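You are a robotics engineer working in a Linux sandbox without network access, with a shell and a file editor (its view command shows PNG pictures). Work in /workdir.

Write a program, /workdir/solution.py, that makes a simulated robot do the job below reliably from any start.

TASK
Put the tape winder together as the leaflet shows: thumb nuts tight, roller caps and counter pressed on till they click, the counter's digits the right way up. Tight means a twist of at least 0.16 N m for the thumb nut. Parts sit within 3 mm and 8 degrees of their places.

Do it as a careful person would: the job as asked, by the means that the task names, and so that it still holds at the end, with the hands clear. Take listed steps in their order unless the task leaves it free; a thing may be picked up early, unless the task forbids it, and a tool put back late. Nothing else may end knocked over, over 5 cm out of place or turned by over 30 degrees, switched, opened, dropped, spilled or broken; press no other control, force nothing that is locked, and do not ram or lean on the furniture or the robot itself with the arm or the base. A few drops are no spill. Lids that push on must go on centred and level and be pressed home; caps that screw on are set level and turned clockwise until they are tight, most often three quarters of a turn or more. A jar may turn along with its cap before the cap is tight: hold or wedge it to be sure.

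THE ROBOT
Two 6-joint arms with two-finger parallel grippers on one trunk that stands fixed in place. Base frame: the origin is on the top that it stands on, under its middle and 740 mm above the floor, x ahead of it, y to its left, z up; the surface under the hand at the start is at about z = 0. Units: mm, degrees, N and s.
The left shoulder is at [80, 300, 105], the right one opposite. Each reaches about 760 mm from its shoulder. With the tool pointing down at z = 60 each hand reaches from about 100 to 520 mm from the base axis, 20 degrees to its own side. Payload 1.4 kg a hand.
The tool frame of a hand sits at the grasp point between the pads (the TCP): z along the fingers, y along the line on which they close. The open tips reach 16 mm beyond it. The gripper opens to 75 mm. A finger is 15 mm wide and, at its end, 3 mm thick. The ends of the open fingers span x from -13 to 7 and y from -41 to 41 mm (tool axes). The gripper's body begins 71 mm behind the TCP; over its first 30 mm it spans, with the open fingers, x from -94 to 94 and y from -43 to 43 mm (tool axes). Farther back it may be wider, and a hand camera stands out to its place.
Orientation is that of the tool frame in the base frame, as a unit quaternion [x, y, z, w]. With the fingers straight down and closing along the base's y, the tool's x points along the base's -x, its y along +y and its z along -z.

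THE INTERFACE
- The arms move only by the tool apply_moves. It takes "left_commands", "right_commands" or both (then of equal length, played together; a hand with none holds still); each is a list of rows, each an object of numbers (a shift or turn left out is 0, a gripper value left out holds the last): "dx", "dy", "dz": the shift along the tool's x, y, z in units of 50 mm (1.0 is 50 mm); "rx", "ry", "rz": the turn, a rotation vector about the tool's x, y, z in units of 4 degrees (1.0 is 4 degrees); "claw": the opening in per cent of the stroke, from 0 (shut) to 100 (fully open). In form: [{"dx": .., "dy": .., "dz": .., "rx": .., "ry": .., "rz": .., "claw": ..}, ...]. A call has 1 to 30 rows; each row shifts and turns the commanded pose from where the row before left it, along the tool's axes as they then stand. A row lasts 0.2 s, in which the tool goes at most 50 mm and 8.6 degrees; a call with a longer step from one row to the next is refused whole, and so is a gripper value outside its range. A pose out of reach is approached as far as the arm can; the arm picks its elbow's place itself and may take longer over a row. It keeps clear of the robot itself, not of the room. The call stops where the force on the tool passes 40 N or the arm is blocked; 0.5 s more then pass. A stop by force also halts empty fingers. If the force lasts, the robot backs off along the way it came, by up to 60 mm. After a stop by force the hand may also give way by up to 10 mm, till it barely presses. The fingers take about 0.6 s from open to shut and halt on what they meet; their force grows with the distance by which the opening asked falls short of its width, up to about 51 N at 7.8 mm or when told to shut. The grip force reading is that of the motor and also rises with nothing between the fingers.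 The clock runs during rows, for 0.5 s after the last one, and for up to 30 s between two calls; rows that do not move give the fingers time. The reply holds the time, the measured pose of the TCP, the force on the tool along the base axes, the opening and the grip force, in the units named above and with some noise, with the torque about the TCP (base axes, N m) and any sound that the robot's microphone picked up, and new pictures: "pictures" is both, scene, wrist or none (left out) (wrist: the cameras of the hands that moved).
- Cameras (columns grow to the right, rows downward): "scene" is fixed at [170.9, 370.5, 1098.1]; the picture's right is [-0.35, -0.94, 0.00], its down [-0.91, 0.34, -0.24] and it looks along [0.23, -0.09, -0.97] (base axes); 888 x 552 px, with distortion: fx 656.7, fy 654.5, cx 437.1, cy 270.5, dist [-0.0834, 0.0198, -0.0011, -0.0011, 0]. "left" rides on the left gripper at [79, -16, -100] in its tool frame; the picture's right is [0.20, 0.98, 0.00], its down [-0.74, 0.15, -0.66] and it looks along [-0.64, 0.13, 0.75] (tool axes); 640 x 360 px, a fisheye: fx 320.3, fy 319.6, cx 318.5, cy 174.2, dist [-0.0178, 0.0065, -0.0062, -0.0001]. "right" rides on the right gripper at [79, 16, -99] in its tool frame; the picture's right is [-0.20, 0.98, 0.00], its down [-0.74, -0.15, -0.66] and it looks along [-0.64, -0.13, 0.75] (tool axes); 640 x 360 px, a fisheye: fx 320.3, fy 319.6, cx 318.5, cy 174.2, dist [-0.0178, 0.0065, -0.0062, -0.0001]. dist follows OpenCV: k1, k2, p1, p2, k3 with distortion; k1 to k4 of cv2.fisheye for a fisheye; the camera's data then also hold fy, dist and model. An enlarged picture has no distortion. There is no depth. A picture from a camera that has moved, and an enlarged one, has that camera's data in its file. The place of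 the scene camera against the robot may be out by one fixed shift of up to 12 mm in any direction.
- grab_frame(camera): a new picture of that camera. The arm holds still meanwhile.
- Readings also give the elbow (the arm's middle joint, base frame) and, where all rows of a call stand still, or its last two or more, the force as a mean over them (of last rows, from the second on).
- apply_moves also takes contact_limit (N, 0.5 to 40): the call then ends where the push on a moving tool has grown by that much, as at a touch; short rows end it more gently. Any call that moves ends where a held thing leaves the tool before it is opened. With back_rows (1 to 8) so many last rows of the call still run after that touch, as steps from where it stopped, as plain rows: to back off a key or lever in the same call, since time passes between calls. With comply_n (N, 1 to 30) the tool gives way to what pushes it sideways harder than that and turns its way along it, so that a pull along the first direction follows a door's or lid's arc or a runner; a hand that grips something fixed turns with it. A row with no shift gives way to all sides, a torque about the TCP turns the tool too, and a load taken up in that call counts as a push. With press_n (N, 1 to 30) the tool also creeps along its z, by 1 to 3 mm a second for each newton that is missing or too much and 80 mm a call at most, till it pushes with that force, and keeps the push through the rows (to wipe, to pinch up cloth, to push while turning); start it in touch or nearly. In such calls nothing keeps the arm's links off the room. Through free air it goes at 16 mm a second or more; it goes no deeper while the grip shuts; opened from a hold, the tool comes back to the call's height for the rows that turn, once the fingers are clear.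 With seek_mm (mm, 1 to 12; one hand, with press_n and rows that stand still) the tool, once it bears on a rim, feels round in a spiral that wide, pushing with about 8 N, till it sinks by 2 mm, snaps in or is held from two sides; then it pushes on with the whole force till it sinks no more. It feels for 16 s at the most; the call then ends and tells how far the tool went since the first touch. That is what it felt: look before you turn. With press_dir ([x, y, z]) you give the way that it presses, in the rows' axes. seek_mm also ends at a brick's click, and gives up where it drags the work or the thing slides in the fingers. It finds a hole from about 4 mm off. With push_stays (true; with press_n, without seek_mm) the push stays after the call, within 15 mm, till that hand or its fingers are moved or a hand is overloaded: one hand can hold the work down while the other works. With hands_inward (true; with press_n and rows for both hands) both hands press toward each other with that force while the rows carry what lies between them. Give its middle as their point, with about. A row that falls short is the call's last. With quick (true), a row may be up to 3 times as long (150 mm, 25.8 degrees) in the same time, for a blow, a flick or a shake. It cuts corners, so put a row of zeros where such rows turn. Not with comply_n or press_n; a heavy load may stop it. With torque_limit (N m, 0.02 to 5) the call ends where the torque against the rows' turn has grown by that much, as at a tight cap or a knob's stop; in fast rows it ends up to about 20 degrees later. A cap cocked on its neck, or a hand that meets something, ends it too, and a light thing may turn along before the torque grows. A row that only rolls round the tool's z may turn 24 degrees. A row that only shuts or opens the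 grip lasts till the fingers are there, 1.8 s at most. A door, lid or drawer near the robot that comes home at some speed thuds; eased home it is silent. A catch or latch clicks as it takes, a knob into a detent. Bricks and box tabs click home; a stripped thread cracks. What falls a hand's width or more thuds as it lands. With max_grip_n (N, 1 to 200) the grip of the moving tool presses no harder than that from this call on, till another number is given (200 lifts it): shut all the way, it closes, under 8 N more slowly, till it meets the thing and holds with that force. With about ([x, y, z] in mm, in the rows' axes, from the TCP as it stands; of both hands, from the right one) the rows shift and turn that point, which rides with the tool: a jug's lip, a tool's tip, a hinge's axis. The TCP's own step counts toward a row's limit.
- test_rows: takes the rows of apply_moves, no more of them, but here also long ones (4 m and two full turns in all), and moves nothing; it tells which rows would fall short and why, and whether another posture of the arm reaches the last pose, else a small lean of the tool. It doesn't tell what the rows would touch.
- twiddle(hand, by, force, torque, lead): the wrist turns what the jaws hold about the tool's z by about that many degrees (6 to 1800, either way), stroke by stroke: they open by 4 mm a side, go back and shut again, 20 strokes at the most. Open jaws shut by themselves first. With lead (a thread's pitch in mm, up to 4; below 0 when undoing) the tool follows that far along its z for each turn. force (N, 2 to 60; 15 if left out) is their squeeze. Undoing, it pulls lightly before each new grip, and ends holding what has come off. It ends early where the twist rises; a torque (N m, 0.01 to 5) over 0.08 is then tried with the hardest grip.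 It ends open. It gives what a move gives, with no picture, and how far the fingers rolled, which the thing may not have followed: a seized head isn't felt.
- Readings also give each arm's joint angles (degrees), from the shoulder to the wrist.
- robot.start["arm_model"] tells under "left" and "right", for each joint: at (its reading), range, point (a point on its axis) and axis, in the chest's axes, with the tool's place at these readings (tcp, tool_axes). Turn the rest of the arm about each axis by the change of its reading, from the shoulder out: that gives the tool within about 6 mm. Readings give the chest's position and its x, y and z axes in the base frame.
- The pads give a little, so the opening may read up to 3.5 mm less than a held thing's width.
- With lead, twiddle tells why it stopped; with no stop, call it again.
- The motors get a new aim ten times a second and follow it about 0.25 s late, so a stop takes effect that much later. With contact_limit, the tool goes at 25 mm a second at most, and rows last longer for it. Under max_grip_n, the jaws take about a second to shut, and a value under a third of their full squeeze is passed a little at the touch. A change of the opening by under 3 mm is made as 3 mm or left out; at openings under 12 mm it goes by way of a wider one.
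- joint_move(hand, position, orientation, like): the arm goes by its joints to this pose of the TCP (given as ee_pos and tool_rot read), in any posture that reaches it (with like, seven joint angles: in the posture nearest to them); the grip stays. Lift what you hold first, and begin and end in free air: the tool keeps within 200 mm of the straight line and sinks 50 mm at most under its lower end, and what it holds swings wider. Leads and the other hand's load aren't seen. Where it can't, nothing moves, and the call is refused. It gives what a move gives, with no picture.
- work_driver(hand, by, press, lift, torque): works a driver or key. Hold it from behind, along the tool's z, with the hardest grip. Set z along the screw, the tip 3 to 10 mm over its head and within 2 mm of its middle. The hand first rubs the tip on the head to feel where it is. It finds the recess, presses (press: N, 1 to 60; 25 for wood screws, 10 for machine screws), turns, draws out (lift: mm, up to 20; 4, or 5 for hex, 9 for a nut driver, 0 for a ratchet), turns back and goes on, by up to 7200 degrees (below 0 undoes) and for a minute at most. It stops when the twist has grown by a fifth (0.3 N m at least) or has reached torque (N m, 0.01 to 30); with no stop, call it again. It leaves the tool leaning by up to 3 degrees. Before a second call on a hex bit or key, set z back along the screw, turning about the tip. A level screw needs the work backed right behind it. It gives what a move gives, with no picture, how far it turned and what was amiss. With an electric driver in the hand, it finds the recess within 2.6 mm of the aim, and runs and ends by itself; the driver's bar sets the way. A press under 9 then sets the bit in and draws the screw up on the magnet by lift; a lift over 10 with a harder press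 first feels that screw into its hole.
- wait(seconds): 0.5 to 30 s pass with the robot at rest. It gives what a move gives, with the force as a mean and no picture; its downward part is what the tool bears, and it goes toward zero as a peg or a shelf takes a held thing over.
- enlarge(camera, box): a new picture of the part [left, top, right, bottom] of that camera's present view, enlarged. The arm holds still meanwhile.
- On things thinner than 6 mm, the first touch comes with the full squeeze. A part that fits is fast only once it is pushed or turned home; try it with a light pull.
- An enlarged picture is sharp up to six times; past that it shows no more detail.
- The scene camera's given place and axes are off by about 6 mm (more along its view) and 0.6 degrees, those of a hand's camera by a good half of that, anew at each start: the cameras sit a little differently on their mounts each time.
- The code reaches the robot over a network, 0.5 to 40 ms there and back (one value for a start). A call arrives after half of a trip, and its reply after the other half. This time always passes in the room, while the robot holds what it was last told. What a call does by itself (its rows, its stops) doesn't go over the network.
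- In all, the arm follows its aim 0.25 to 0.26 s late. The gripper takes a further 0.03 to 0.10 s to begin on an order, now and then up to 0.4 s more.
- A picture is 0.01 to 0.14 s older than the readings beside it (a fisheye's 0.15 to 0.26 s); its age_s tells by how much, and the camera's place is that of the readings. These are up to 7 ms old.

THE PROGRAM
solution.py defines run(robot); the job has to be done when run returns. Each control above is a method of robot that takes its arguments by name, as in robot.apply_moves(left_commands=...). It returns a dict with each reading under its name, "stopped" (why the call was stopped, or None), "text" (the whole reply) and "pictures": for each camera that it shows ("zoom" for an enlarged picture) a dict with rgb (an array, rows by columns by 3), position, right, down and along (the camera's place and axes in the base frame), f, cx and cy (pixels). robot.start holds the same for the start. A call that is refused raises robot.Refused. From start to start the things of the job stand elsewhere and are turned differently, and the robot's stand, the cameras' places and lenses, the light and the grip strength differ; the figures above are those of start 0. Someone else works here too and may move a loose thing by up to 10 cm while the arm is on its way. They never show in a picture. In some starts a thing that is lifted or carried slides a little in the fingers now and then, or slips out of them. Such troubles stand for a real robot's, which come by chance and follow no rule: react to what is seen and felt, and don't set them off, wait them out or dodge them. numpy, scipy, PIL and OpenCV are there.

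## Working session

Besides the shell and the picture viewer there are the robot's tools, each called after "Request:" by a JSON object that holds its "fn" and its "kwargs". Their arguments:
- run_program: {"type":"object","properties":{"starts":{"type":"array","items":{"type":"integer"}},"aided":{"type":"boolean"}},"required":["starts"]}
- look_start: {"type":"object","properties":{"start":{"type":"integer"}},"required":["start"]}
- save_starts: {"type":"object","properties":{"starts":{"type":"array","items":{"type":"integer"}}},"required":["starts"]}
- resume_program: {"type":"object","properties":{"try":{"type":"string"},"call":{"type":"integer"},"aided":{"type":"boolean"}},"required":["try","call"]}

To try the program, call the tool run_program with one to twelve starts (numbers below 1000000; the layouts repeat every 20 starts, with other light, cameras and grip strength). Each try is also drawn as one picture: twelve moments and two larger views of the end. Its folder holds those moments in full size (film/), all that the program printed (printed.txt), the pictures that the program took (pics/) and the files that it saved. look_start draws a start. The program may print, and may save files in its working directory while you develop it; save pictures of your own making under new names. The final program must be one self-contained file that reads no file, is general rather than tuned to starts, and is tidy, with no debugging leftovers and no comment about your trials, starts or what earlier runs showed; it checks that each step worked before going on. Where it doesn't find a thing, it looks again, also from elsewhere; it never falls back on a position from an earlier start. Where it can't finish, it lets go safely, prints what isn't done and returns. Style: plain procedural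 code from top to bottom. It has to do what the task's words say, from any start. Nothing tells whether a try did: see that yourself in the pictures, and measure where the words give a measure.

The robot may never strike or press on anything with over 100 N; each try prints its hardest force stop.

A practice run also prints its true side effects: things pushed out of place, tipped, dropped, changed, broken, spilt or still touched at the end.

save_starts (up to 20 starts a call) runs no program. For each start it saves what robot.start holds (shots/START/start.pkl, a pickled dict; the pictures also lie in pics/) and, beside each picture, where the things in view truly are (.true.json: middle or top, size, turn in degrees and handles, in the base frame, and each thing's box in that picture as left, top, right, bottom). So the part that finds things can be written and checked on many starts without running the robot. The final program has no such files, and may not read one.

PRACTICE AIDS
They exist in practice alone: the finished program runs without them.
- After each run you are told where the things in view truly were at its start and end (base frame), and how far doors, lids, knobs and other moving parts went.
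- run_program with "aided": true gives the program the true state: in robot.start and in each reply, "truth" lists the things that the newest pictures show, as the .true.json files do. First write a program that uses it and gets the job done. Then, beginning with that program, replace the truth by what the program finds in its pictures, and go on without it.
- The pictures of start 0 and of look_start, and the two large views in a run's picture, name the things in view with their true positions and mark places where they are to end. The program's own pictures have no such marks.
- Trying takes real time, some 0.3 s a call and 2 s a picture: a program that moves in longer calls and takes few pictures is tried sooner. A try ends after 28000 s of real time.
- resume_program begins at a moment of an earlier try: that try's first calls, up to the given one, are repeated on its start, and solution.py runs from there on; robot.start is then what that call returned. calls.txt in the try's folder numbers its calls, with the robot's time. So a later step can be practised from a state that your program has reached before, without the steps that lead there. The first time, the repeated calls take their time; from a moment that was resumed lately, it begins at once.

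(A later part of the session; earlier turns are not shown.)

Request:
{"fn": "run_program", "kwargs": {"starts": [140,141,148,150]}}

```text
start 140: the program ran to its end; ended at 2882 s after 1888 calls; force stops 0; side effects: none; picture: runs/064_start140/film.png
truly, at the start (base frame, mm): winder base middle [438.0, 298.0, 34.0], turned -131.0 degrees; lower flange middle [778.0, 445.0, 14.0], turned -135.0 degrees; lower flange middle [693.0, 361.0, 14.0], turned -135.0 degrees; full roll middle [701.0, 539.0, 14.0], turned -135.0 degrees; upper flange middle [375.0, 42.0, 12.0], turned -135.0 degrees; empty core middle [647.0, 484.0, 14.0], turned -135.0 degrees; crank flange middle [290.0, -42.0, 12.0], turned -135.0 degrees; guide roller middle [331.0, 120.0, 16.0], turned -135.0 degrees; guide roller middle [293.0, 82.0, 16.0], turned -135.0 degrees; guide roller middle [255.0, 44.0, 16.0], turned -135.0 degrees; thumb nut middle [170.0, 47.0, 13.0], turned 135.0 degrees; thumb nut middle [214.0, 3.0, 13.0], turned 135.0 degrees; roller cap middle [287.0, 164.0, 11.0], turned 135.0 degrees; roller cap middle [249.0, 126.0, 11.0], turned 135.0 degrees; roller cap middle [211.0, 88.0, 11.0], turned 135.0 degrees; counter middle [595.0, 433.0, 23.0], turned -135.0 degrees
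truly, at the end (base frame, mm): winder base middle [438.0, 298.0, 34.0], turned -131.0 degrees; lower flange middle [397.0, 220.0, 28.0], turned -143.0 degrees; lower flange middle [509.0, 350.0, 28.0], turned -125.0 degrees; full roll middle [508.0, 350.0, 31.0], turned -115.0 degrees; upper flange middle [510.0, 350.0, 49.0], turned -87.0 degrees; empty core middle [396.0, 221.0, 31.0], turned -163.0 degrees; crank flange middle [276.0, 381.0, 8.0], turned -128.0 degrees; guide roller middle [331.0, 120.0, 16.0], turned -135.0 degrees; guide roller middle [293.0, 82.0, 16.0], turned -135.0 degrees; guide roller middle [255.0, 44.0, 16.0], turned -135.0 degrees; thumb nut middle [170.0, 47.0, 13.0], turned 135.0 degrees; thumb nut middle [214.0, 3.0, 13.0], turned 135.0 degrees; roller cap middle [287.0, 164.0, 11.0], turned 135.0 degrees; roller cap middle [249.0, 126.0, 11.0], turned 135.0 degrees; roller cap middle [211.0, 88.0, 11.0], turned 135.0 degrees; counter middle [461.0, 279.0, 33.0], turned -131.0 degrees
Trying again: the lower flange was not where it had been
The lower flange has left its place.
The empty core has left its place.
Trying again: no empty core was found
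Trying again: no empty core was found
Trying again: no empty core was found
Trying again: no empty core was found
Trying again: no empty core was found
Trying again: no empty core was found
Trying again: no empty core was found
Trying again: no empty core was found
Trying again: no empty core was found
Trying again: no empty core was found
Trying again: no empty core was found
Trying again: no empty core was found
Giving up: the empty core could not be fitted
Not done: empty core, crank flange, thumb nut, thumb nut, guide roller, guide roller, guide roller, roller cap, roller cap, roller cap, direction of the crank

start 141: the program ran to its end; ended at 1473 s after 714 calls; force stops 0; side effects: none; picture: runs/064_start141/film.png
truly, at the start (base frame, mm): winder base middle [373.0, 290.0, 34.0], turned -131.0 degrees; lower flange middle [707.0, 445.0, 14.0], turned -135.0 degrees; lower flange middle [622.0, 361.0, 14.0], turned -135.0 degrees; full roll middle [631.0, 539.0, 14.0], turned -135.0 degrees; upper flange middle [304.0, 42.0, 12.0], turned -135.0 degrees; empty core middle [576.0, 484.0, 14.0], turned -135.0 degrees; crank flange middle [219.0, -42.0, 12.0], turned -135.0 degrees; guide roller middle [260.0, 120.0, 16.0], turned -135.0 degrees; guide roller middle [222.0, 82.0, 16.0], turned -135.0 degrees; guide roller middle [184.0, 44.0, 16.0], turned -135.0 degrees; thumb nut middle [99.0, 47.0, 13.0], turned 135.0 degrees; thumb nut middle [143.0, 3.0, 13.0], turned 135.0 degrees; roller cap middle [216.0, 164.0, 11.0], turned 135.0 degrees; roller cap middle [178.0, 126.0, 11.0], turned 135.0 degrees; roller cap middle [140.0, 88.0, 11.0], turned 135.0 degrees; counter middle [525.0, 433.0, 23.0], turned -135.0 degrees
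truly, at the end (base frame, mm): winder base middle [373.0, 290.0, 34.0], turned -131.0 degrees; lower flange middle [331.0, 213.0, 28.0], turned -158.0 degrees; lower flange middle [445.0, 342.0, 28.0], turned -128.0 degrees; full roll middle [446.0, 342.0, 31.0], turned -146.0 degrees; upper flange middle [254.0, 421.0, 8.0], turned -58.0 degrees; empty core middle [330.0, 213.0, 31.0], turned -175.0 degrees; crank flange middle [219.0, -42.0, 12.0], turned -135.0 degrees; guide roller middle [260.0, 120.0, 16.0], turned -135.0 degrees; guide roller middle [222.0, 82.0, 16.0], turned -135.0 degrees; guide roller middle [184.0, 44.0, 16.0], turned -135.0 degrees; thumb nut middle [99.0, 47.0, 13.0], turned 135.0 degrees; thumb nut middle [143.0, 3.0, 13.0], turned 135.0 degrees; roller cap middle [216.0, 164.0, 11.0], turned 135.0 degrees; roller cap middle [178.0, 126.0, 11.0], turned 135.0 degrees; roller cap middle [140.0, 88.0, 11.0], turned 135.0 degrees; counter middle [395.0, 270.0, 33.0], turned -131.0 degrees
The lower flange has left its place.
The full roll has left its place.
Trying again: the full roll was not where it had been
Trying again: the arm fell short
Trying again: the arm fell short
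Trying again: the arm fell short
Trying again: the arm fell short
Trying again: the arm fell short
Trying again: the arm fell short
Trying again: the arm fell short
Trying again: the arm fell short
Trying again: the arm fell short
Trying again: the arm fell short
Trying again: the arm fell short
Giving up: the full roll could not be fitted
Not done: full roll, upper flange, crank flange, thumb nut, thumb nut, guide roller, guide roller, guide roller, roller cap, roller cap, roller cap, direction of the crank

start 148: the program ran to its end; ended at 3030 s after 1895 calls; force stops 0; side effects: none; picture: runs/064_start148/film.png
truly, at the start (base frame, mm): winder base middle [444.0, 296.0, 34.0], turned -141.0 degrees; lower flange middle [778.0, 445.0, 14.0], turned -135.0 degrees; lower flange middle [693.0, 361.0, 14.0], turned -135.0 degrees; full roll middle [701.0, 539.0, 14.0], turned -135.0 degrees; upper flange middle [375.0, 42.0, 12.0], turned -135.0 degrees; empty core middle [647.0, 484.0, 14.0], turned -135.0 degrees; crank flange middle [290.0, -42.0, 12.0], turned -135.0 degrees; guide roller middle [331.0, 120.0, 16.0], turned -135.0 degrees; guide roller middle [293.0, 82.0, 16.0], turned -135.0 degrees; guide roller middle [255.0, 44.0, 16.0], turned -135.0 degrees; thumb nut middle [170.0, 47.0, 13.0], turned 135.0 degrees; thumb nut middle [214.0, 3.0, 13.0], turned 135.0 degrees; roller cap middle [287.0, 164.0, 11.0], turned 135.0 degrees; roller cap middle [249.0, 126.0, 11.0], turned 135.0 degrees; roller cap middle [211.0, 88.0, 11.0], turned 135.0 degrees; counter middle [595.0, 433.0, 23.0], turned -135.0 degrees
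truly, at the end (base frame, mm): winder base middle [444.0, 296.0, 34.0], turned -141.0 degrees; lower flange middle [389.0, 226.0, 28.0], turned -133.0 degrees; lower flange middle [523.0, 335.0, 28.0], turned -123.0 degrees; full roll middle [522.0, 335.0, 31.0], turned -144.0 degrees; upper flange middle [523.0, 335.0, 49.0], turned -97.0 degrees; empty core middle [389.0, 226.0, 31.0], turned -158.0 degrees; crank flange middle [318.0, 387.0, 8.0], turned -140.0 degrees; guide roller middle [331.0, 120.0, 16.0], turned -135.0 degrees; guide roller middle [293.0, 82.0, 16.0], turned -135.0 degrees; guide roller middle [255.0, 44.0, 16.0], turned -135.0 degrees; thumb nut middle [170.0, 47.0, 13.0], turned 135.0 degrees; thumb nut middle [214.0, 3.0, 13.0], turned 135.0 degrees; roller cap middle [287.0, 164.0, 11.0], turned 135.0 degrees; roller cap middle [249.0, 126.0, 11.0], turned 135.0 degrees; roller cap middle [211.0, 88.0, 11.0], turned 135.0 degrees; counter middle [463.0, 273.0, 33.0], turned -141.0 degrees
Trying again: the lower flange was not where it had been
The lower flange has left its place.
Trying again: a place is out of reach
Trying again: a place is out of reach
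The empty core has left its place.
Trying again: no way was found to take the empty core
Trying again: no way was found to take the empty core
Trying again: no empty core was found
Trying again: no way was found to take the empty core
Trying again: no way was found to take the empty core
Trying again: no empty core was found
Trying again: no empty core was found
Trying again: no way was found to take the empty core
Trying again: no way was found to take the empty core
Trying again: no way was found to take the empty core
Trying again: no way was found to take the empty core
Trying again: no way was found to take the empty core
Giving up: the empty core could not be fitted
Not done: empty core, crank flange, thumb nut, thumb nut, guide roller, guide roller, guide roller, roller cap, roller cap, roller cap, direction of the crank

start 150: the program ran to its end; ended at 1173 s after 605 calls; force stops 0; side effects: none; picture: runs/064_start150/film.png
truly, at the start (base frame, mm): winder base middle [419.0, 243.0, 34.0], turned -135.0 degrees; lower flange middle [742.0, 410.0, 14.0], turned -135.0 degrees; lower flange middle [658.0, 325.0, 14.0], turned -135.0 degrees; full roll middle [666.0, 503.0, 14.0], turned -135.0 degrees; upper flange middle [346.0, -8.0, 12.0], turned -137.0 degrees; empty core middle [612.0, 449.0, 14.0], turned -135.0 degrees; crank flange middle [259.0, -90.0, 12.0], turned -137.0 degrees; guide roller middle [305.0, 71.0, 16.0], turned -137.0 degrees; guide roller middle [265.0, 34.0, 16.0], turned -137.0 degrees; guide roller middle [226.0, -3.0, 16.0], turned -137.0 degrees; thumb nut middle [141.0, 2.0, 13.0], turned 133.0 degrees; thumb nut middle [184.0, -43.0, 13.0], turned 133.0 degrees; roller cap middle [262.0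, 116.0, 11.0], turned 133.0 degrees; roller cap middle [223.0, 79.0, 11.0], turned 133.0 degrees; roller cap middle [184.0, 42.0, 11.0], turned 133.0 degrees; counter middle [560.0, 397.0, 23.0], turned -135.0 degrees
truly, at the end (base frame, mm): winder base middle [419.0, 243.0, 34.0], turned -135.0 degrees; lower flange middle [371.0, 169.0, 28.0], turned -158.0 degrees; lower flange middle [493.0, 289.0, 28.0], turned -133.0 degrees; full roll middle [493.0, 289.0, 31.0], turned -132.0 degrees; upper flange middle [267.0, 342.0, 8.0], turned -80.0 degrees; empty core middle [371.0, 169.0, 31.0], turned 96.0 degrees; crank flange middle [259.0, -90.0, 12.0], turned -137.0 degrees; guide roller middle [305.0, 71.0, 16.0], turned -137.0 degrees; guide roller middle [265.0, 34.0, 16.0], turned -137.0 degrees; guide roller middle [226.0, -3.0, 16.0], turned -137.0 degrees; thumb nut middle [141.0, 2.0, 13.0], turned 133.0 degrees; thumb nut middle [184.0, -43.0, 13.0], turned 133.0 degrees; roller cap middle [262.0, 116.0, 11.0], turned 133.0 degrees; roller cap middle [223.0, 79.0, 11.0], turned 133.0 degrees; roller cap middle [184.0, 42.0, 11.0], turned 133.0 degrees; counter middle [440.0, 222.0, 33.0], turned -135.0 degrees
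The full roll has left its place.
Trying again: no way was found to take the full roll
Trying again: the arm fell short
Trying again: the arm fell short
Trying again: the arm fell short
Trying again: the arm fell short
Trying again: the arm fell short
Trying again: the arm fell short
Trying again: the arm fell short
Trying again: the arm fell short
Trying again: the arm fell short
Trying again: the arm fell short
Trying again: the arm fell short
Giving up: the full roll could not be fitted
Not done: full roll, upper flange, crank flange, thumb nut, thumb nut, guide roller, guide roller, guide roller, roller cap, roller cap, roller cap, direction of the crank
```

```bash
cd /workdir; for s in 141 150; do n=$(grep -n "TROUBLE the arm fell short" runs/064_start$s/log.txt | head -1 | cut -d: -f1); echo "--- $s"; head -$((n+9)) runs/064_start$s/log.txt | grep -v 'stray?' | tail -19 | sed -E 's/np.float64//g; s/([0-9]\.[0-9]{2})[0-9]+/\1/g; s/ +/ /g' | cut -c1-260; done; grep -h "on seat" runs/064_start1*/log.txt | grep -E "core|roll|lower" | awk '{print $4,$5,$(NF-1),$NF}' | sort | awk '{k=$1" "$2; a[k]=a[k]" "$3"/"$4} END{for(k in a) print k":"a[k]}' | cut -c1-420
```

```text
--- 141
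[590] search full roll [394.96 540.63 -3.09] [(array([ 97.33, -187.75, 50.55]), (0.59)), (array([ 365.7 , -193.6 , 38.59]), (0.53)), (array([607.96, 490.97, 42.74]), (0.49))]
[600] search full roll [594.3 480.75 -2.34] [(array([ 97.33, -187.75, 50.55]), (0.59)), (array([ 365.7 , -193.6 , 38.59]), (0.53)), (array([607.96, 490.97, 42.74]), (0.49)), (array([534.71, 553.63, 32.24]), (0.44))]
[613] search full roll [654.84 428.45 -2.22] [(array([ 97.33, -187.75, 50.55]), (0.59)), (array([ 365.7 , -193.6 , 38.59]), (0.53)), (array([607.96, 490.97, 42.74]), (0.49)), (array([534.71, 553.63, 32.24]), (0.44)), (array([827.63, 299.54, 41.52]), (0.55))]
[623] search full roll [550.46 644.15 -2.05] [(array([ 97.33, -187.75, 50.55]), (0.59)), (array([ 365.7 , -193.6 , 38.59]), (0.53)), (array([607.96, 490.97, 42.74]), (0.49)), (array([534.71, 553.63, 32.24]), (0.44)), (array([827.63, 299.54, 41.52]), (0.55)), (
[623] TROUBLE the full roll was not where it had been
[628] tray [403.11 131.95 0. 0. 0. 3. ] 0.0
[628] righting full roll ((29.86), (0.40), 30, -10)
[628] righting full roll ((29.86), (0.40), 30, -10)
[630] >> apply_moves {} | left hand out of reach, approached as far as the arm can: row 23 (row 23: the arm would meet the other arm; short by 7.0 mm and 4.0 degrees)
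[631] TROUBLE the arm fell short
[636] tray [400.7 85.32 0. 0. 0. 0. ] 0.0
[636] righting full roll ((29.86), (0.40), 30, -10)
[636] righting full roll ((29.86), (0.40), 30, -10)
[638] >> apply_moves {} | left hand out of reach, approached as far as the arm can: row 23 (row 23: the arm would meet the other arm; short by 6.0 mm and 4.0 degrees)
[639] TROUBLE the arm fell short
[644] tray [ 69.31 126.83 0. 0. 0. 18. ] 0.0
[644] righting full roll ((29.86), (0.40), 30, -10)
[644] righting full roll ((29.86), (0.40), 30, -10)
[646] >> apply_moves {} | left hand out of reach, approached as far as the arm can: row 23 (row 23: the arm would meet the other arm; short by 6.0 mm and 4.0 degrees)
--- 150
[527] search full roll [313.1 348.73 -2.45] [(array([356.54, 58.35, 30.86]), (0.56))]
[546] search full roll [298.13 -36.76 -3.43] [(array([356.54, 58.35, 30.86]), (0.56))]
[553] search full roll [194.04 185.25 -2.65] [(array([356.54, 58.35, 30.86]), (0.56)), (array([337.33, 72.68, 67.3 ]), (0.58))]
[566] search full roll [234.05 26.43 -3.14] [(array([356.54, 58.35, 30.86]), (0.56)), (array([337.33, 72.68, 67.3 ]), (0.58)), (array([ 98.6 , -257.15, 34.03]), (0.61))]
[566] TROUBLE no way was found to take the full roll
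[571] tray [382.06 9.75 0. 0. 0. 3. ] 0.0
[571] righting full roll ((39.89), (0.74), 35, -20)
[571] righting full roll ((39.89), (0.74), 35, -20)
[573] >> apply_moves {} | left hand out of reach, approached as far as the arm can: row 8 (row 8: the arm would meet the other arm; short by 7.0 mm and 4.0 degrees)
[574] TROUBLE the arm fell short
[576] >> apply_moves {} | left hand out of reach, approached as far as the arm can: row 2 (row 2: the arm would meet the other arm; short by 5.0 mm and 0.0 degrees)
[577] TROUBLE the arm fell short
[579] >> apply_moves {} | left hand out of reach, approached as far as the arm can: row 2 (row 2: the arm would meet the other arm; short by 5.0 mm and 0.0 degrees)
[580] TROUBLE the arm fell short
[582] >> apply_moves {} | left hand out of reach, approached as far as the arm can: row 1 (row 1: the arm would meet the other arm; short by 5.0 mm and 0.0 degrees)
[583] TROUBLE the arm fell short
[585] >> apply_moves {} | left hand out of reach, approached as far as the arm can: row 1 (row 1: the arm would meet the other arm; short by 6.0 mm and 0.0 degrees)
[586] TROUBLE the arm fell short
[588] >> apply_moves {} | left hand out of reach, approached as far as the arm can: row 1 (row 1: the arm would meet the other arm; short by 5.0 mm and 0.0 degrees)
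full roll: 0.9/0.42 0.94/0.3 0.95/0.29 0.95/0.38 0.96/0.3 0.96/0.34 0.97/0.27 0.97/0.28
lower flange: 0.66/0.31 0.7/0.3 0.71/0.35 0.74/0.3 0.75/0.32 0.76/0.33 0.77/0.31 0.77/0.38 0.78/0.3 0.78/0.34 0.79/0.3 0.8/0.3 0.82/0.32 0.82/0.33 0.82/0.34 0.84/0.29 0.85/0.3 0.86/0.34 0.87/0.28 0.88/0.31 0.89/0.3 0.89/0.33 0.9/0.31 0.97/0.36
empty core: 0.86/0.82 0.93/0.6 0.95/0.64 0.95/0.65 0.96/0.91 0.98/0.99
```

```bash
cd /workdir; ls; ls src dev; wc -l src/*.py; cat b.sh; cat dev/fin.py
```

```text
L
LL
b.sh
dev
pics
runs
shots
solution.py
src
src_v1
src_v2
src_v3
src_v4
src_v5
src_v6
src_v7
src_v8
start0
dev:
cal1.py
cal2.py
crank.py
dims.py
dims2.py
dims3.py
e.py
e1.py
e2.py
e3.py
e4.py
e5.py
e60.py
e61.py
e62.py
e63.py
e64.py
ed.py
fin.py
final.py
final_057.py
final_060.py
fing.py
fing2.py
fits1.pkl
fits2.pkl
fits3.pkl
geo1.py
geo2.py
j1.py
j2.py
kin.py
knob.py
leaf.py
lib0.py
mv.py
o1.py
o2.py
o3.py
o4.py
off.py
plan1.py
q1.py
q10.py
q11.py
q12.py
q2.py
q3.py
q4.py
q5.py
q6.py
q7.py
q8.py
q9.py
r1.py
r3.py
reach.py
reach2.py
s2.py
s3.py
s4.py
s5.py
s6.py
s7.py
s8.py
s9.py
sheet.py
sight.pkl
stiff.py
v.py
vc.py
vis.py
vo.py

src:
dbg.py
p1.py
p2.py
p3.py
p4.py
p5.py
p6.py
p7.py
p8.py
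t0.py
t1.py
t10.py
t11.py
t12.py
t13.py
t14.py
t15.py
t16.py
t17.py
t18.py
t19.py
t2.py
t20.py
t21.py
t22.py
t23.py
t3.py
t4.py
t5.py
t6.py
t7.py
t8.py
t9.py
    57 src/dbg.py
   374 src/p1.py
   379 src/p2.py
   170 src/p3.py
   226 src/p4.py
   149 src/p5.py
   337 src/p6.py
    82 src/p7.py
   254 src/p8.py
     4 src/t0.py
     8 src/t1.py
    27 src/t10.py
    22 src/t11.py
     7 src/t12.py
    17 src/t13.py
    29 src/t14.py
    11 src/t15.py
    11 src/t16.py
    23 src/t17.py
    22 src/t18.py
    22 src/t19.py
    15 src/t2.py
     7 src/t20.py
     2 src/t21.py
    15 src/t22.py
    11 src/t23.py
    34 src/t3.py
    24 src/t4.py
    27 src/t5.py
    21 src/t6.py
    25 src/t7.py
    27 src/t8.py
    15 src/t9.py
  2454 total
cd /workdir; cat src/p?.py src/$1.py src/dbg.py > solution.py
import glob,re,ast,sys
s=''.join(open(f).read() for f in sorted(glob.glob('/workdir/src/p?.py')))
s=s.replace('def note(*words):\n    pass\n\n\n','')
s=''.join(l for l in s.splitlines(True) if not l.lstrip().startswith('note('))
assert 'note(' not in s and 'checkpoint' not in s
open(sys.argv[1],'w').write(s)
t=ast.parse(s)
names=[n.id for n in ast.walk(t) if isinstance(n,ast.Name) and isinstance(n.ctx,ast.Load)]
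for n in t.body:
    ds=[n.name] if isinstance(n,(ast.FunctionDef,ast.ClassDef)) else [x.id for a in n.targets for x in ast.walk(a) if isinstance(x,ast.Name)] if isinstance(n,ast.Assign) else [a.asname or a.name for a in n.names] if isinstance(n,(ast.Import,ast.ImportFrom)) else []
    for d in ds:
        if d not in names and d!='run': print('unused',d)
    if isinstance(n,ast.FunctionDef):
        loads={x.id for x in ast.walk(n) if isinstance(x,ast.Name) and isinstance(x.ctx,ast.Load)}
        for v in {x.id for x in ast.walk(n) if isinstance(x,ast.Name) and isinstance(x.ctx,ast.Store)}|{a.arg for a in n.args.args}:
            if v not in loads and v!='_': print('unused local',n.name,v)
top={n.name for n in t.body if isinstance(n,ast.FunctionDef)}
for n in t.body:
    if isinstance(n,ast.FunctionDef):
        sh={x.id for x in ast.walk(n) if isinstance(x,ast.Name) and isinstance(x.ctx,ast.Store)}|{a.arg for a in n.args.args}
        if sh&top: print('shadows',n.name,sh&top)
for i,l in enumerate(s.splitlines(),1):
    if len(l)>120: print('long',i,len(l),l.strip()[:60])
print(len(s.splitlines()),'lines')
```

```bash
cd /workdir; cat src/p1.py
```

```text
"""Puts the tape winder together with the left arm, guided by its hand camera.

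The arm first learns its own errors from views of the winder's base, and looks for the parts. It then takes them
one by one in the leaflet's order, lines each up with its guide by sight, lowers, presses or screws it home, and
checks it there.

Poses are 4x4 matrices in the robot's base frame; lengths are in mm, angles in degrees. S holds what is known so far.
"""
from functools import lru_cache
from itertools import product
from types import SimpleNamespace

import cv2
import numpy as np
from scipy.optimize import least_squares
from scipy.spatial import ConvexHull
from scipy.spatial.transform import Rotation

S = SimpleNamespace()


class Trouble(Exception):
    """A step did not work."""


class Stop(Trouble):
    """The robot ended a move early."""


def note(*words):
    pass


# ---------------------------------------------------------------- poses

def shift(x, y, z):
    T = np.eye(4)
    T[:3, 3] = x, y, z
    return T


def turn(axis, angle):
    c, s = np.cos(np.radians(angle)), np.sin(np.radians(angle))
    i, j = (axis + 1) % 3, (axis + 2) % 3
    T = np.eye(4)
    T[i, i], T[i, j], T[j, i], T[j, j] = c, -s, s, c
    return T


def twist(x):
    T = shift(*x[:3])
    T[:3, :3] = cv2.Rodrigues(np.radians(np.array(x[3:], float)))[0]
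    return T


def untwist(T):
    return np.r_[T[:3, 3], Rotation.from_matrix(T[:3, :3]).as_rotvec(degrees=True)]


def inv(T):
    return np.linalg.inv(T)


def apply(T, points):
    return np.asarray(points, float) @ T[:3, :3].T + T[:3, 3]


def wrap(angle):
    return (angle + 180) % 360 - 180


def angle_between(A, B):
    return np.linalg.norm(untwist(inv(A) @ B)[3:])


def heading(v):
    return np.degrees(np.arctan2(v[1], v[0]))


def lean(T):
    return np.degrees(np.arccos(np.clip(T[2, 2], -1, 1)))


def upright(T):
    return shift(*T[:3, 3]) @ turn(2, heading(T[:3, 0]))


def apart(A, B):
    return np.hypot(*(A[:2, 3] - B[:2, 3]))


# ---------------------------------------------------------------- the arm's model

SHOULDER = np.array([60, 300, 105.1])
DOWN = np.diag([-1.0, 1, -1, 1])
JOINT_ZERO = np.array([0, 0, 90, 90, 90, 0])
JOINT_LOW = np.array([-140, -80, 24, -80, 10, -112])
JOINT_HIGH = np.array([140, 110, 168, 79, 170, 112])
LINKS = [shift(*SHOULDER), shift(20, 0, 0), shift(0, 0, 264), shift(245, 0, 60), shift(0, 0, -74), np.eye(4)]
AXES = [(2, -1), (1, 1), (1, 1), (1, 1), (0, 1), (2, 1)]
FLANGE_TO_TOOL = shift(-44, 0, -166.3) @ DOWN
CAMERA_CORNERS = [(x, y, z) for x, z in ((95, -84), (63, -113), (111, -103), (79, -132)) for y in (-42, 10)]
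BODY_CORNERS = [(x, y, z) for x in (-94, 10) for y in (-45, 45) for z in (-71, -130)]
MASSES = [(1, 1.4, (0, 0, 132)), (2, 1.0, (122, 0, 30)), (2, 0.6, (245, 0, 60)), (5, 1.2, (-6, 0, -46))]


def link_poses(q):
    T, poses = np.eye(4), []
    for link, (axis, sign), angle in zip(LINKS, AXES, q - JOINT_ZERO):
        T = T @ link @ turn(axis, sign * angle)
        poses.append(T)
    return poses


def forward(q):
    return link_poses(q)[-1] @ FLANGE_TO_TOOL


def inverse(T):
    """The joint angles for a pose of the tool, or None if it is too far."""
    wrist = T @ inv(FLANGE_TO_TOOL)
    q1 = -heading(wrist[:3, 3] - SHOULDER)
    wrist = turn(2, q1) @ shift(*-SHOULDER) @ wrist
    pitch = np.degrees(np.arctan2(wrist[0, 2], wrist[2, 2]))
    q5 = np.degrees(np.arcsin(np.clip(-wrist[1, 2], -1, 1)))
    q6 = np.degrees(np.arctan2(wrist[1, 0], wrist[1, 1]))
    x, _, z = wrist[:3, 3] - (20, 0, 0) + 74 * turn(1, pitch)[:3, 2]
    span, upper, fore = np.hypot(x, z), 264, np.hypot(245, 60)
    if not 50 < span < upper + fore:
        return None
    q2 = np.degrees(np.arctan2(x, z) - np.arccos((upper**2 + span**2 - fore**2) / (2 * upper * span)))
    q3 = 180 - np.degrees(np.arccos((upper**2 + fore**2 - span**2) / (2 * upper * fore)) + np.arctan2(245, 60))
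    return np.array([q1, q2, q3, pitch - q2 - q3, q5, q6]) + JOINT_ZERO


def joint_torques(q, pushes):
    """The torques (N m) on the joints from forces (N) at points on the links."""
    poses, torques = link_poses(q), np.zeros(6)
    axes = np.array([sign * T[:3, axis] for T, (axis, sign) in zip(poses, AXES)])
    origins = np.array([T[:3, 3] for T in poses])
    for link, force, point in pushes:
        moments = np.cross(apply(poses[link], point) - origins, force) / 1000
        torques[:link + 1] += (moments * axes).sum(1)[:link + 1]
    return torques


def weights(q):
    return joint_torques(q, [(link, (0, 0, -9.81 * mass), point) for link, mass, point in MASSES])


def true_pose(q):
    """Where the tool truly is at these joint readings."""
    return S.origin @ forward(q + S.offset + S.flex * weights(q))


def readings_for(T):
    """The joint readings at which the tool is truly at T, or None if that would stretch the elbow, bend the wrist to
    its stop or bring the camera too near the arm's own foot."""
    for P in (T, inv(S.origin) @ T):
        q = inverse(P)
        if q is None or (q < JOINT_LOW).any() or (q > JOINT_HIGH).any():
            return None
    q = q - S.offset - S.flex * weights(q - S.offset - S.flex * weights(q))
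    clear = all(radius(corner) > (102 if corner[2] < 45 else 64) or corner[2] > 170
                for corner in apply(forward(q), CAMERA_CORNERS))
    return q if clear and q[2] > JOINT_LOW[2] + 3 and q[3] < JOINT_HIGH[3] + 2 else None


def hand_pose(point, yaw, tilt, side=0):
    """The tool at a point, facing along yaw, with its fingers tilted that way from straight down."""
    return shift(*point) @ turn(2, yaw) @ turn(0, side) @ turn(1, -tilt) @ DOWN


def bearing(point):
    return heading(point[:2] - SHOULDER[:2])


def radius(point):
    return np.hypot(*(point[:2] - SHOULDER[:2]))


def polar(angle, distance, z):
    return np.array([SHOULDER[0] + distance * np.cos(np.radians(angle)),
                     SHOULDER[1] + distance * np.sin(np.radians(angle)), z])


# ---------------------------------------------------------------- shapes

def ring(x, y, z, r):
    """Points along an edge, each with the edge's direction."""
    count = int(np.clip(4 * r, 16, 72))
    a = np.arange(count) * 2 * np.pi / count
    return np.c_[x + r * np.cos(a), y + r * np.sin(a), np.full(count, z), -np.sin(a), np.cos(a), np.zeros(count)]


def line(p, q, count):
    p, q = np.array(p, float), np.array(q, float)
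    along = (np.arange(count)[:, None] + 1) / (count + 1)
    return np.c_[p + along * (q - p), np.tile((q - p) / np.linalg.norm(q - p), (count, 1))]


def rectangle(x, y, z, half_x, half_y, count):
    c = [(x + i * half_x, y + j * half_y, z) for i, j in ((-1, -1), (1, -1), (1, 1), (-1, 1))]
    return np.vstack([line(c[i - 1], c[i], count) for i in range(4)])


def solid(points):
    """The planes round the convex hull of the points."""
    return np.unique(ConvexHull(points).equations.round(5), axis=0)


def box(x, y, half_x, half_y, z0, z1):
    return solid([(x + i * half_x, y + j * half_y, z) for i in (-1, 1) for j in (-1, 1) for z in (z0, z1)])


def shape(edges=(), rods=(), solids=()):
    """A shape has sharp edges, round rods whose outline depends on the view, and solids that hide things."""
    return SimpleNamespace(edges=list(edges), rods=list(rods), solids=list(solids))


def rod(p, q, r, count):
    return np.c_[line(p, q, count), np.full(count, r)]


def post(x, y, r, z0, z1):
    return rod((x, y, z0), (x, y, z1), r, int(min(z1 - z0, 16)))


def turned(profile, x=0, y=0, skip=None):
    """A round shape from the (radius, height) corners of its profile, from the bottom up."""
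    form = shape([ring(x, y, z, r) for i, (r, z) in enumerate(profile) if i != skip])
    a = np.arange(20) * np.pi / 10
    for (r0, z0), (r1, z1) in zip(profile, profile[1:]):
        if z1 > z0:
            form.solids.append(solid([(x + r * np.cos(t), y + r * np.sin(t), z)
                                      for r, z in ((r0, z0), (r1, z1)) for t in a]))
        if r0 == r1 and z1 > z0 + 4:
            form.rods.append(post(x, y, r0, z0, z1))
    return form


def rounded_box(half_x, half_y, height, r, count):
    corners = np.array(list(product((r - half_x, half_x - r), (r - half_y, half_y - r), (r, height - r))))
    ways = np.array([way for way in product((-1, 0, 1), repeat=3) if any(way)])
    ways = ways / np.linalg.norm(ways, axis=1, keepdims=True)
    planes = np.c_[ways, -(corners @ ways.T).max(0) - r]
    rods = [rod(p, q, r, count) for p, q in product(corners, corners)
            if (q >= p).all() and (q - p > 15).sum() == (q > p).sum() == 1]
    return shape([], rods, [planes])


def outline(form, eye):
    """All edges of a shape, with the sides of its rods as seen from the eye."""
    edges = list(form.edges)
    if form.rods:
        points, along, r = np.hsplit(np.vstack(form.rods), [3, 6])
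        to_eye = np.cross(np.cross(along, eye - points), along)
        distance = np.maximum(np.linalg.norm(to_eye, axis=1, keepdims=True), r)
        aside = np.cross(along, to_eye) * np.sqrt(1 - (r / distance)**2)
        edges += [np.c_[points + r / distance * (to_eye * r / distance + side * aside), along] for side in (-1, 1)]
    return np.vstack(edges)


def outer_points(form):
    return outline(form, np.array([600, 400, 800]))[:, :3]


def hidden(points, eye, solids, grow):
    """Which points lie behind one of the solids, grown by a margin, as seen from the eye."""
    result = np.zeros(len(points), bool)
    for planes in solids:
        a = points @ planes[:, :3].T + planes[:, 3] - grow
        b = planes[:, :3] @ eye + planes[:, 3] - grow
        t = a / np.where(a == b, 1e-9, a - b)
        enter = np.where(a > 0, np.where(b > 0, 2, t), 0).max(1)
        leave = np.where(b > 0, t, 1).min(1)
        result |= leave > enter
    return result


def distance_to(points, solids):
    """A lower bound of each point's distance from the solids."""
    return np.min([(points @ planes[:, :3].T + planes[:, 3]).max(1) for planes in solids], axis=0)


SPINDLES = [(-86, 20), (86, 20)]
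PINS = [(-62, -58), (0, -40), (62, -58)]
SOCKET = (0, 31)
KNOB = (37, 0)


def base_shape():
    form = rounded_box(135, 80, 14, 2.7, 36)
    for x, y in SPINDLES:
        form.edges += [ring(x, y, 17.1, 13.85), ring(x, y, 57.5, 5), ring(x, y, 67.1, 3)]
        form.rods += [post(x, y, 5, 19, 56), post(x, y, 4, 60, 66)]
        form.solids += turned([(5, 14), (5, 57.5), (4, 57.5), (4, 66.5)], x, y).solids
    for x, y in PINS:
        form.edges += [ring(x, y, 17.1, 6.9), ring(x, y, 51.9, 1.8)]
        form.rods += [post(x, y, 3, 19, 41), post(x, y, 3, 42, 50.5)]
        form.solids += turned([(3, 14), (3, 51)], x, y).solids
    for z in (14, 21.85):
        form.edges += [rectangle(*SOCKET, z, 24.55, 20.85, 10), rectangle(*SOCKET, z, 20.5, 16.8, 10)]
    for side in (-1, 1):
        form.solids += [box(side * 22.5, SOCKET[1], 2, 20.85, 13, 21.85),
                        box(0, SOCKET[1] + side * 18.8, 24.5, 2.05, 13, 21.85)]
    return form


@lru_cache(64)
def finger_shape(gap):
    """The two fingers in the tool's frame."""
    corners = np.array([(7, 0, 16), (7.25, 2.8, 17.2), (7.5, 7.7, -11.1), (7.7, 25, -53), (-5.8, 0, 16),
                        (-43.6, 1.8, -27.6), (-5.8, 2.8, 17.2), (-30, 7.7, -11.1), (7.5, 1, -11.1),
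                        (7.7, 3, -53), (-62, 3, -53), (-62, 25, -53), (-30, 1, -11.1)])
    form = shape()
    for side in (-1, 1):
        c = corners * (1, side, 1) + (0, side * gap / 2, 0)
        form.edges += [line(c[1], c[2], 14), line(c[2], c[3], 16), line(c[0], c[1], 3)]
        if gap > (30 if side > 0 else 60):
            form.edges += [line(c[4], c[5], 16), line(c[0], c[4], 6)]
        form.solids += [solid(c[[0, 1, 2, 4, 6, 7, 8, 12]]), solid(c[[2, 3, 5, 7, 8, 9, 10, 11, 12]])]
    return form


def counter_shape():
    form = rounded_box(20, 16, 34.1, 2.3, 20)
    form.edges += [rectangle(0, -6.5, 34.2, 17.1, 7.5, 16), ring(10.1, 8.5, 34.1, 4.1)]
    form.solids += turned([(4.1, 33), (4.1, 36.5)], 10.1, 8.5).solids
    return form


def flange_shape(height):
    return turned([(5.4, 0), (45, 0), (45, 3), (12, 3), (12, height), (5.4, height)])


def crank_shape():
    form, knob = flange_shape(16), turned([(5, 3), (5, 14), (3, 16)], *KNOB)
    return shape(form.edges + knob.edges, form.rods + knob.rods, form.solids + knob.solids)


def kind(form, reach, height, grip_z, squeeze, colour, patch, leans, keyed=False, plain=1):
    """A kind of part: how far it spreads and how high it is, at what height and how hard the fingertips take it,
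    its colour at a patch of points on its upper side, how far it may lean after a fall, whether it matters which
    way it faces, and what share of its edges its shine or blackness leaves plain to see."""
    return SimpleNamespace(form=form, reach=reach, height=height, grip_z=grip_z, squeeze=squeeze, leans=leans,
                           colour=np.array(colour, float), patch=patch[:, :3], keyed=keyed, plain=plain)


KINDS = {
    'counter': kind(counter_shape(), 26, 37, 14, 40,
                    (150, 150, 148), rectangle(-6, 9, 33, 9, 3, 5), (18, 90, 180), keyed=True),
    'lower flange': kind(flange_shape(20), 45, 20, 6.5, 30,
                         (155, 155, 150), ring(0, 0, 3, 38), (8, 16, 26), plain=0.85),
    'full roll': kind(turned([(12.65, 0), (29, 0), (29, 20), (14.55, 20), (12.65, 20)]), 29, 20, 6, 20,
                      (42, 42, 42), ring(0, 0, 20, 23), (12, 25, 90)),
    'empty core': kind(turned([(12.6, 0), (17, 0), (17, 20), (12.6, 20)]), 17, 20, 5, 10,
                       (165, 115, 70), ring(0, 0, 19, 15), (22, 90)),
    'upper flange': kind(flange_shape(16), 45, 16, 5.5, 30,
                         (35, 70, 150), ring(0, 0, 3, 30), (8, 16, 26)),
    'crank flange': kind(crank_shape(), 45, 16, 5.5, 30,
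                         (160, 35, 30), ring(0, 0, 3, 26), (8, 16, 26), keyed=True),
    'thumb nut': kind(turned([(4, 0), (8.2, 0), (8.2, 6.9), (15, 6.9), (15, 16), (13, 18)]), 15, 18, 6, 35,
                      (48, 48, 48), ring(0, 0, 16, 9), (22, 45, 90, 180), plain=0.9),
    'guide roller': kind(turned([(3.43, 0), (10, 0), (10, 24), (3.43, 24)]), 10, 24, 7, 20,
                         (205, 205, 195), ring(0, 0, 23, 7), (45, 90)),
    'roller cap': kind(turned([(3, 0.63), (7.8, 0.63), (8, 1.5), (8, 12), (6, 14)], skip=2), 8, 14, 3, 35,
                       (205, 170, 35), ring(0, 0, 13, 4), (45, 90, 180)),
}
BASE = base_shape()
PLATE_COLOUR, TRAY_COLOURS = np.array([72.0, 105, 85]), np.array([(67.0, 98, 114), (146, 148, 108)])
TRAY_FLOOR, RIM_HEIGHT, PLATE_HEIGHT = 4, 12, 14
THREAD_PITCH, TIGHT = 1.25, 0.4
```

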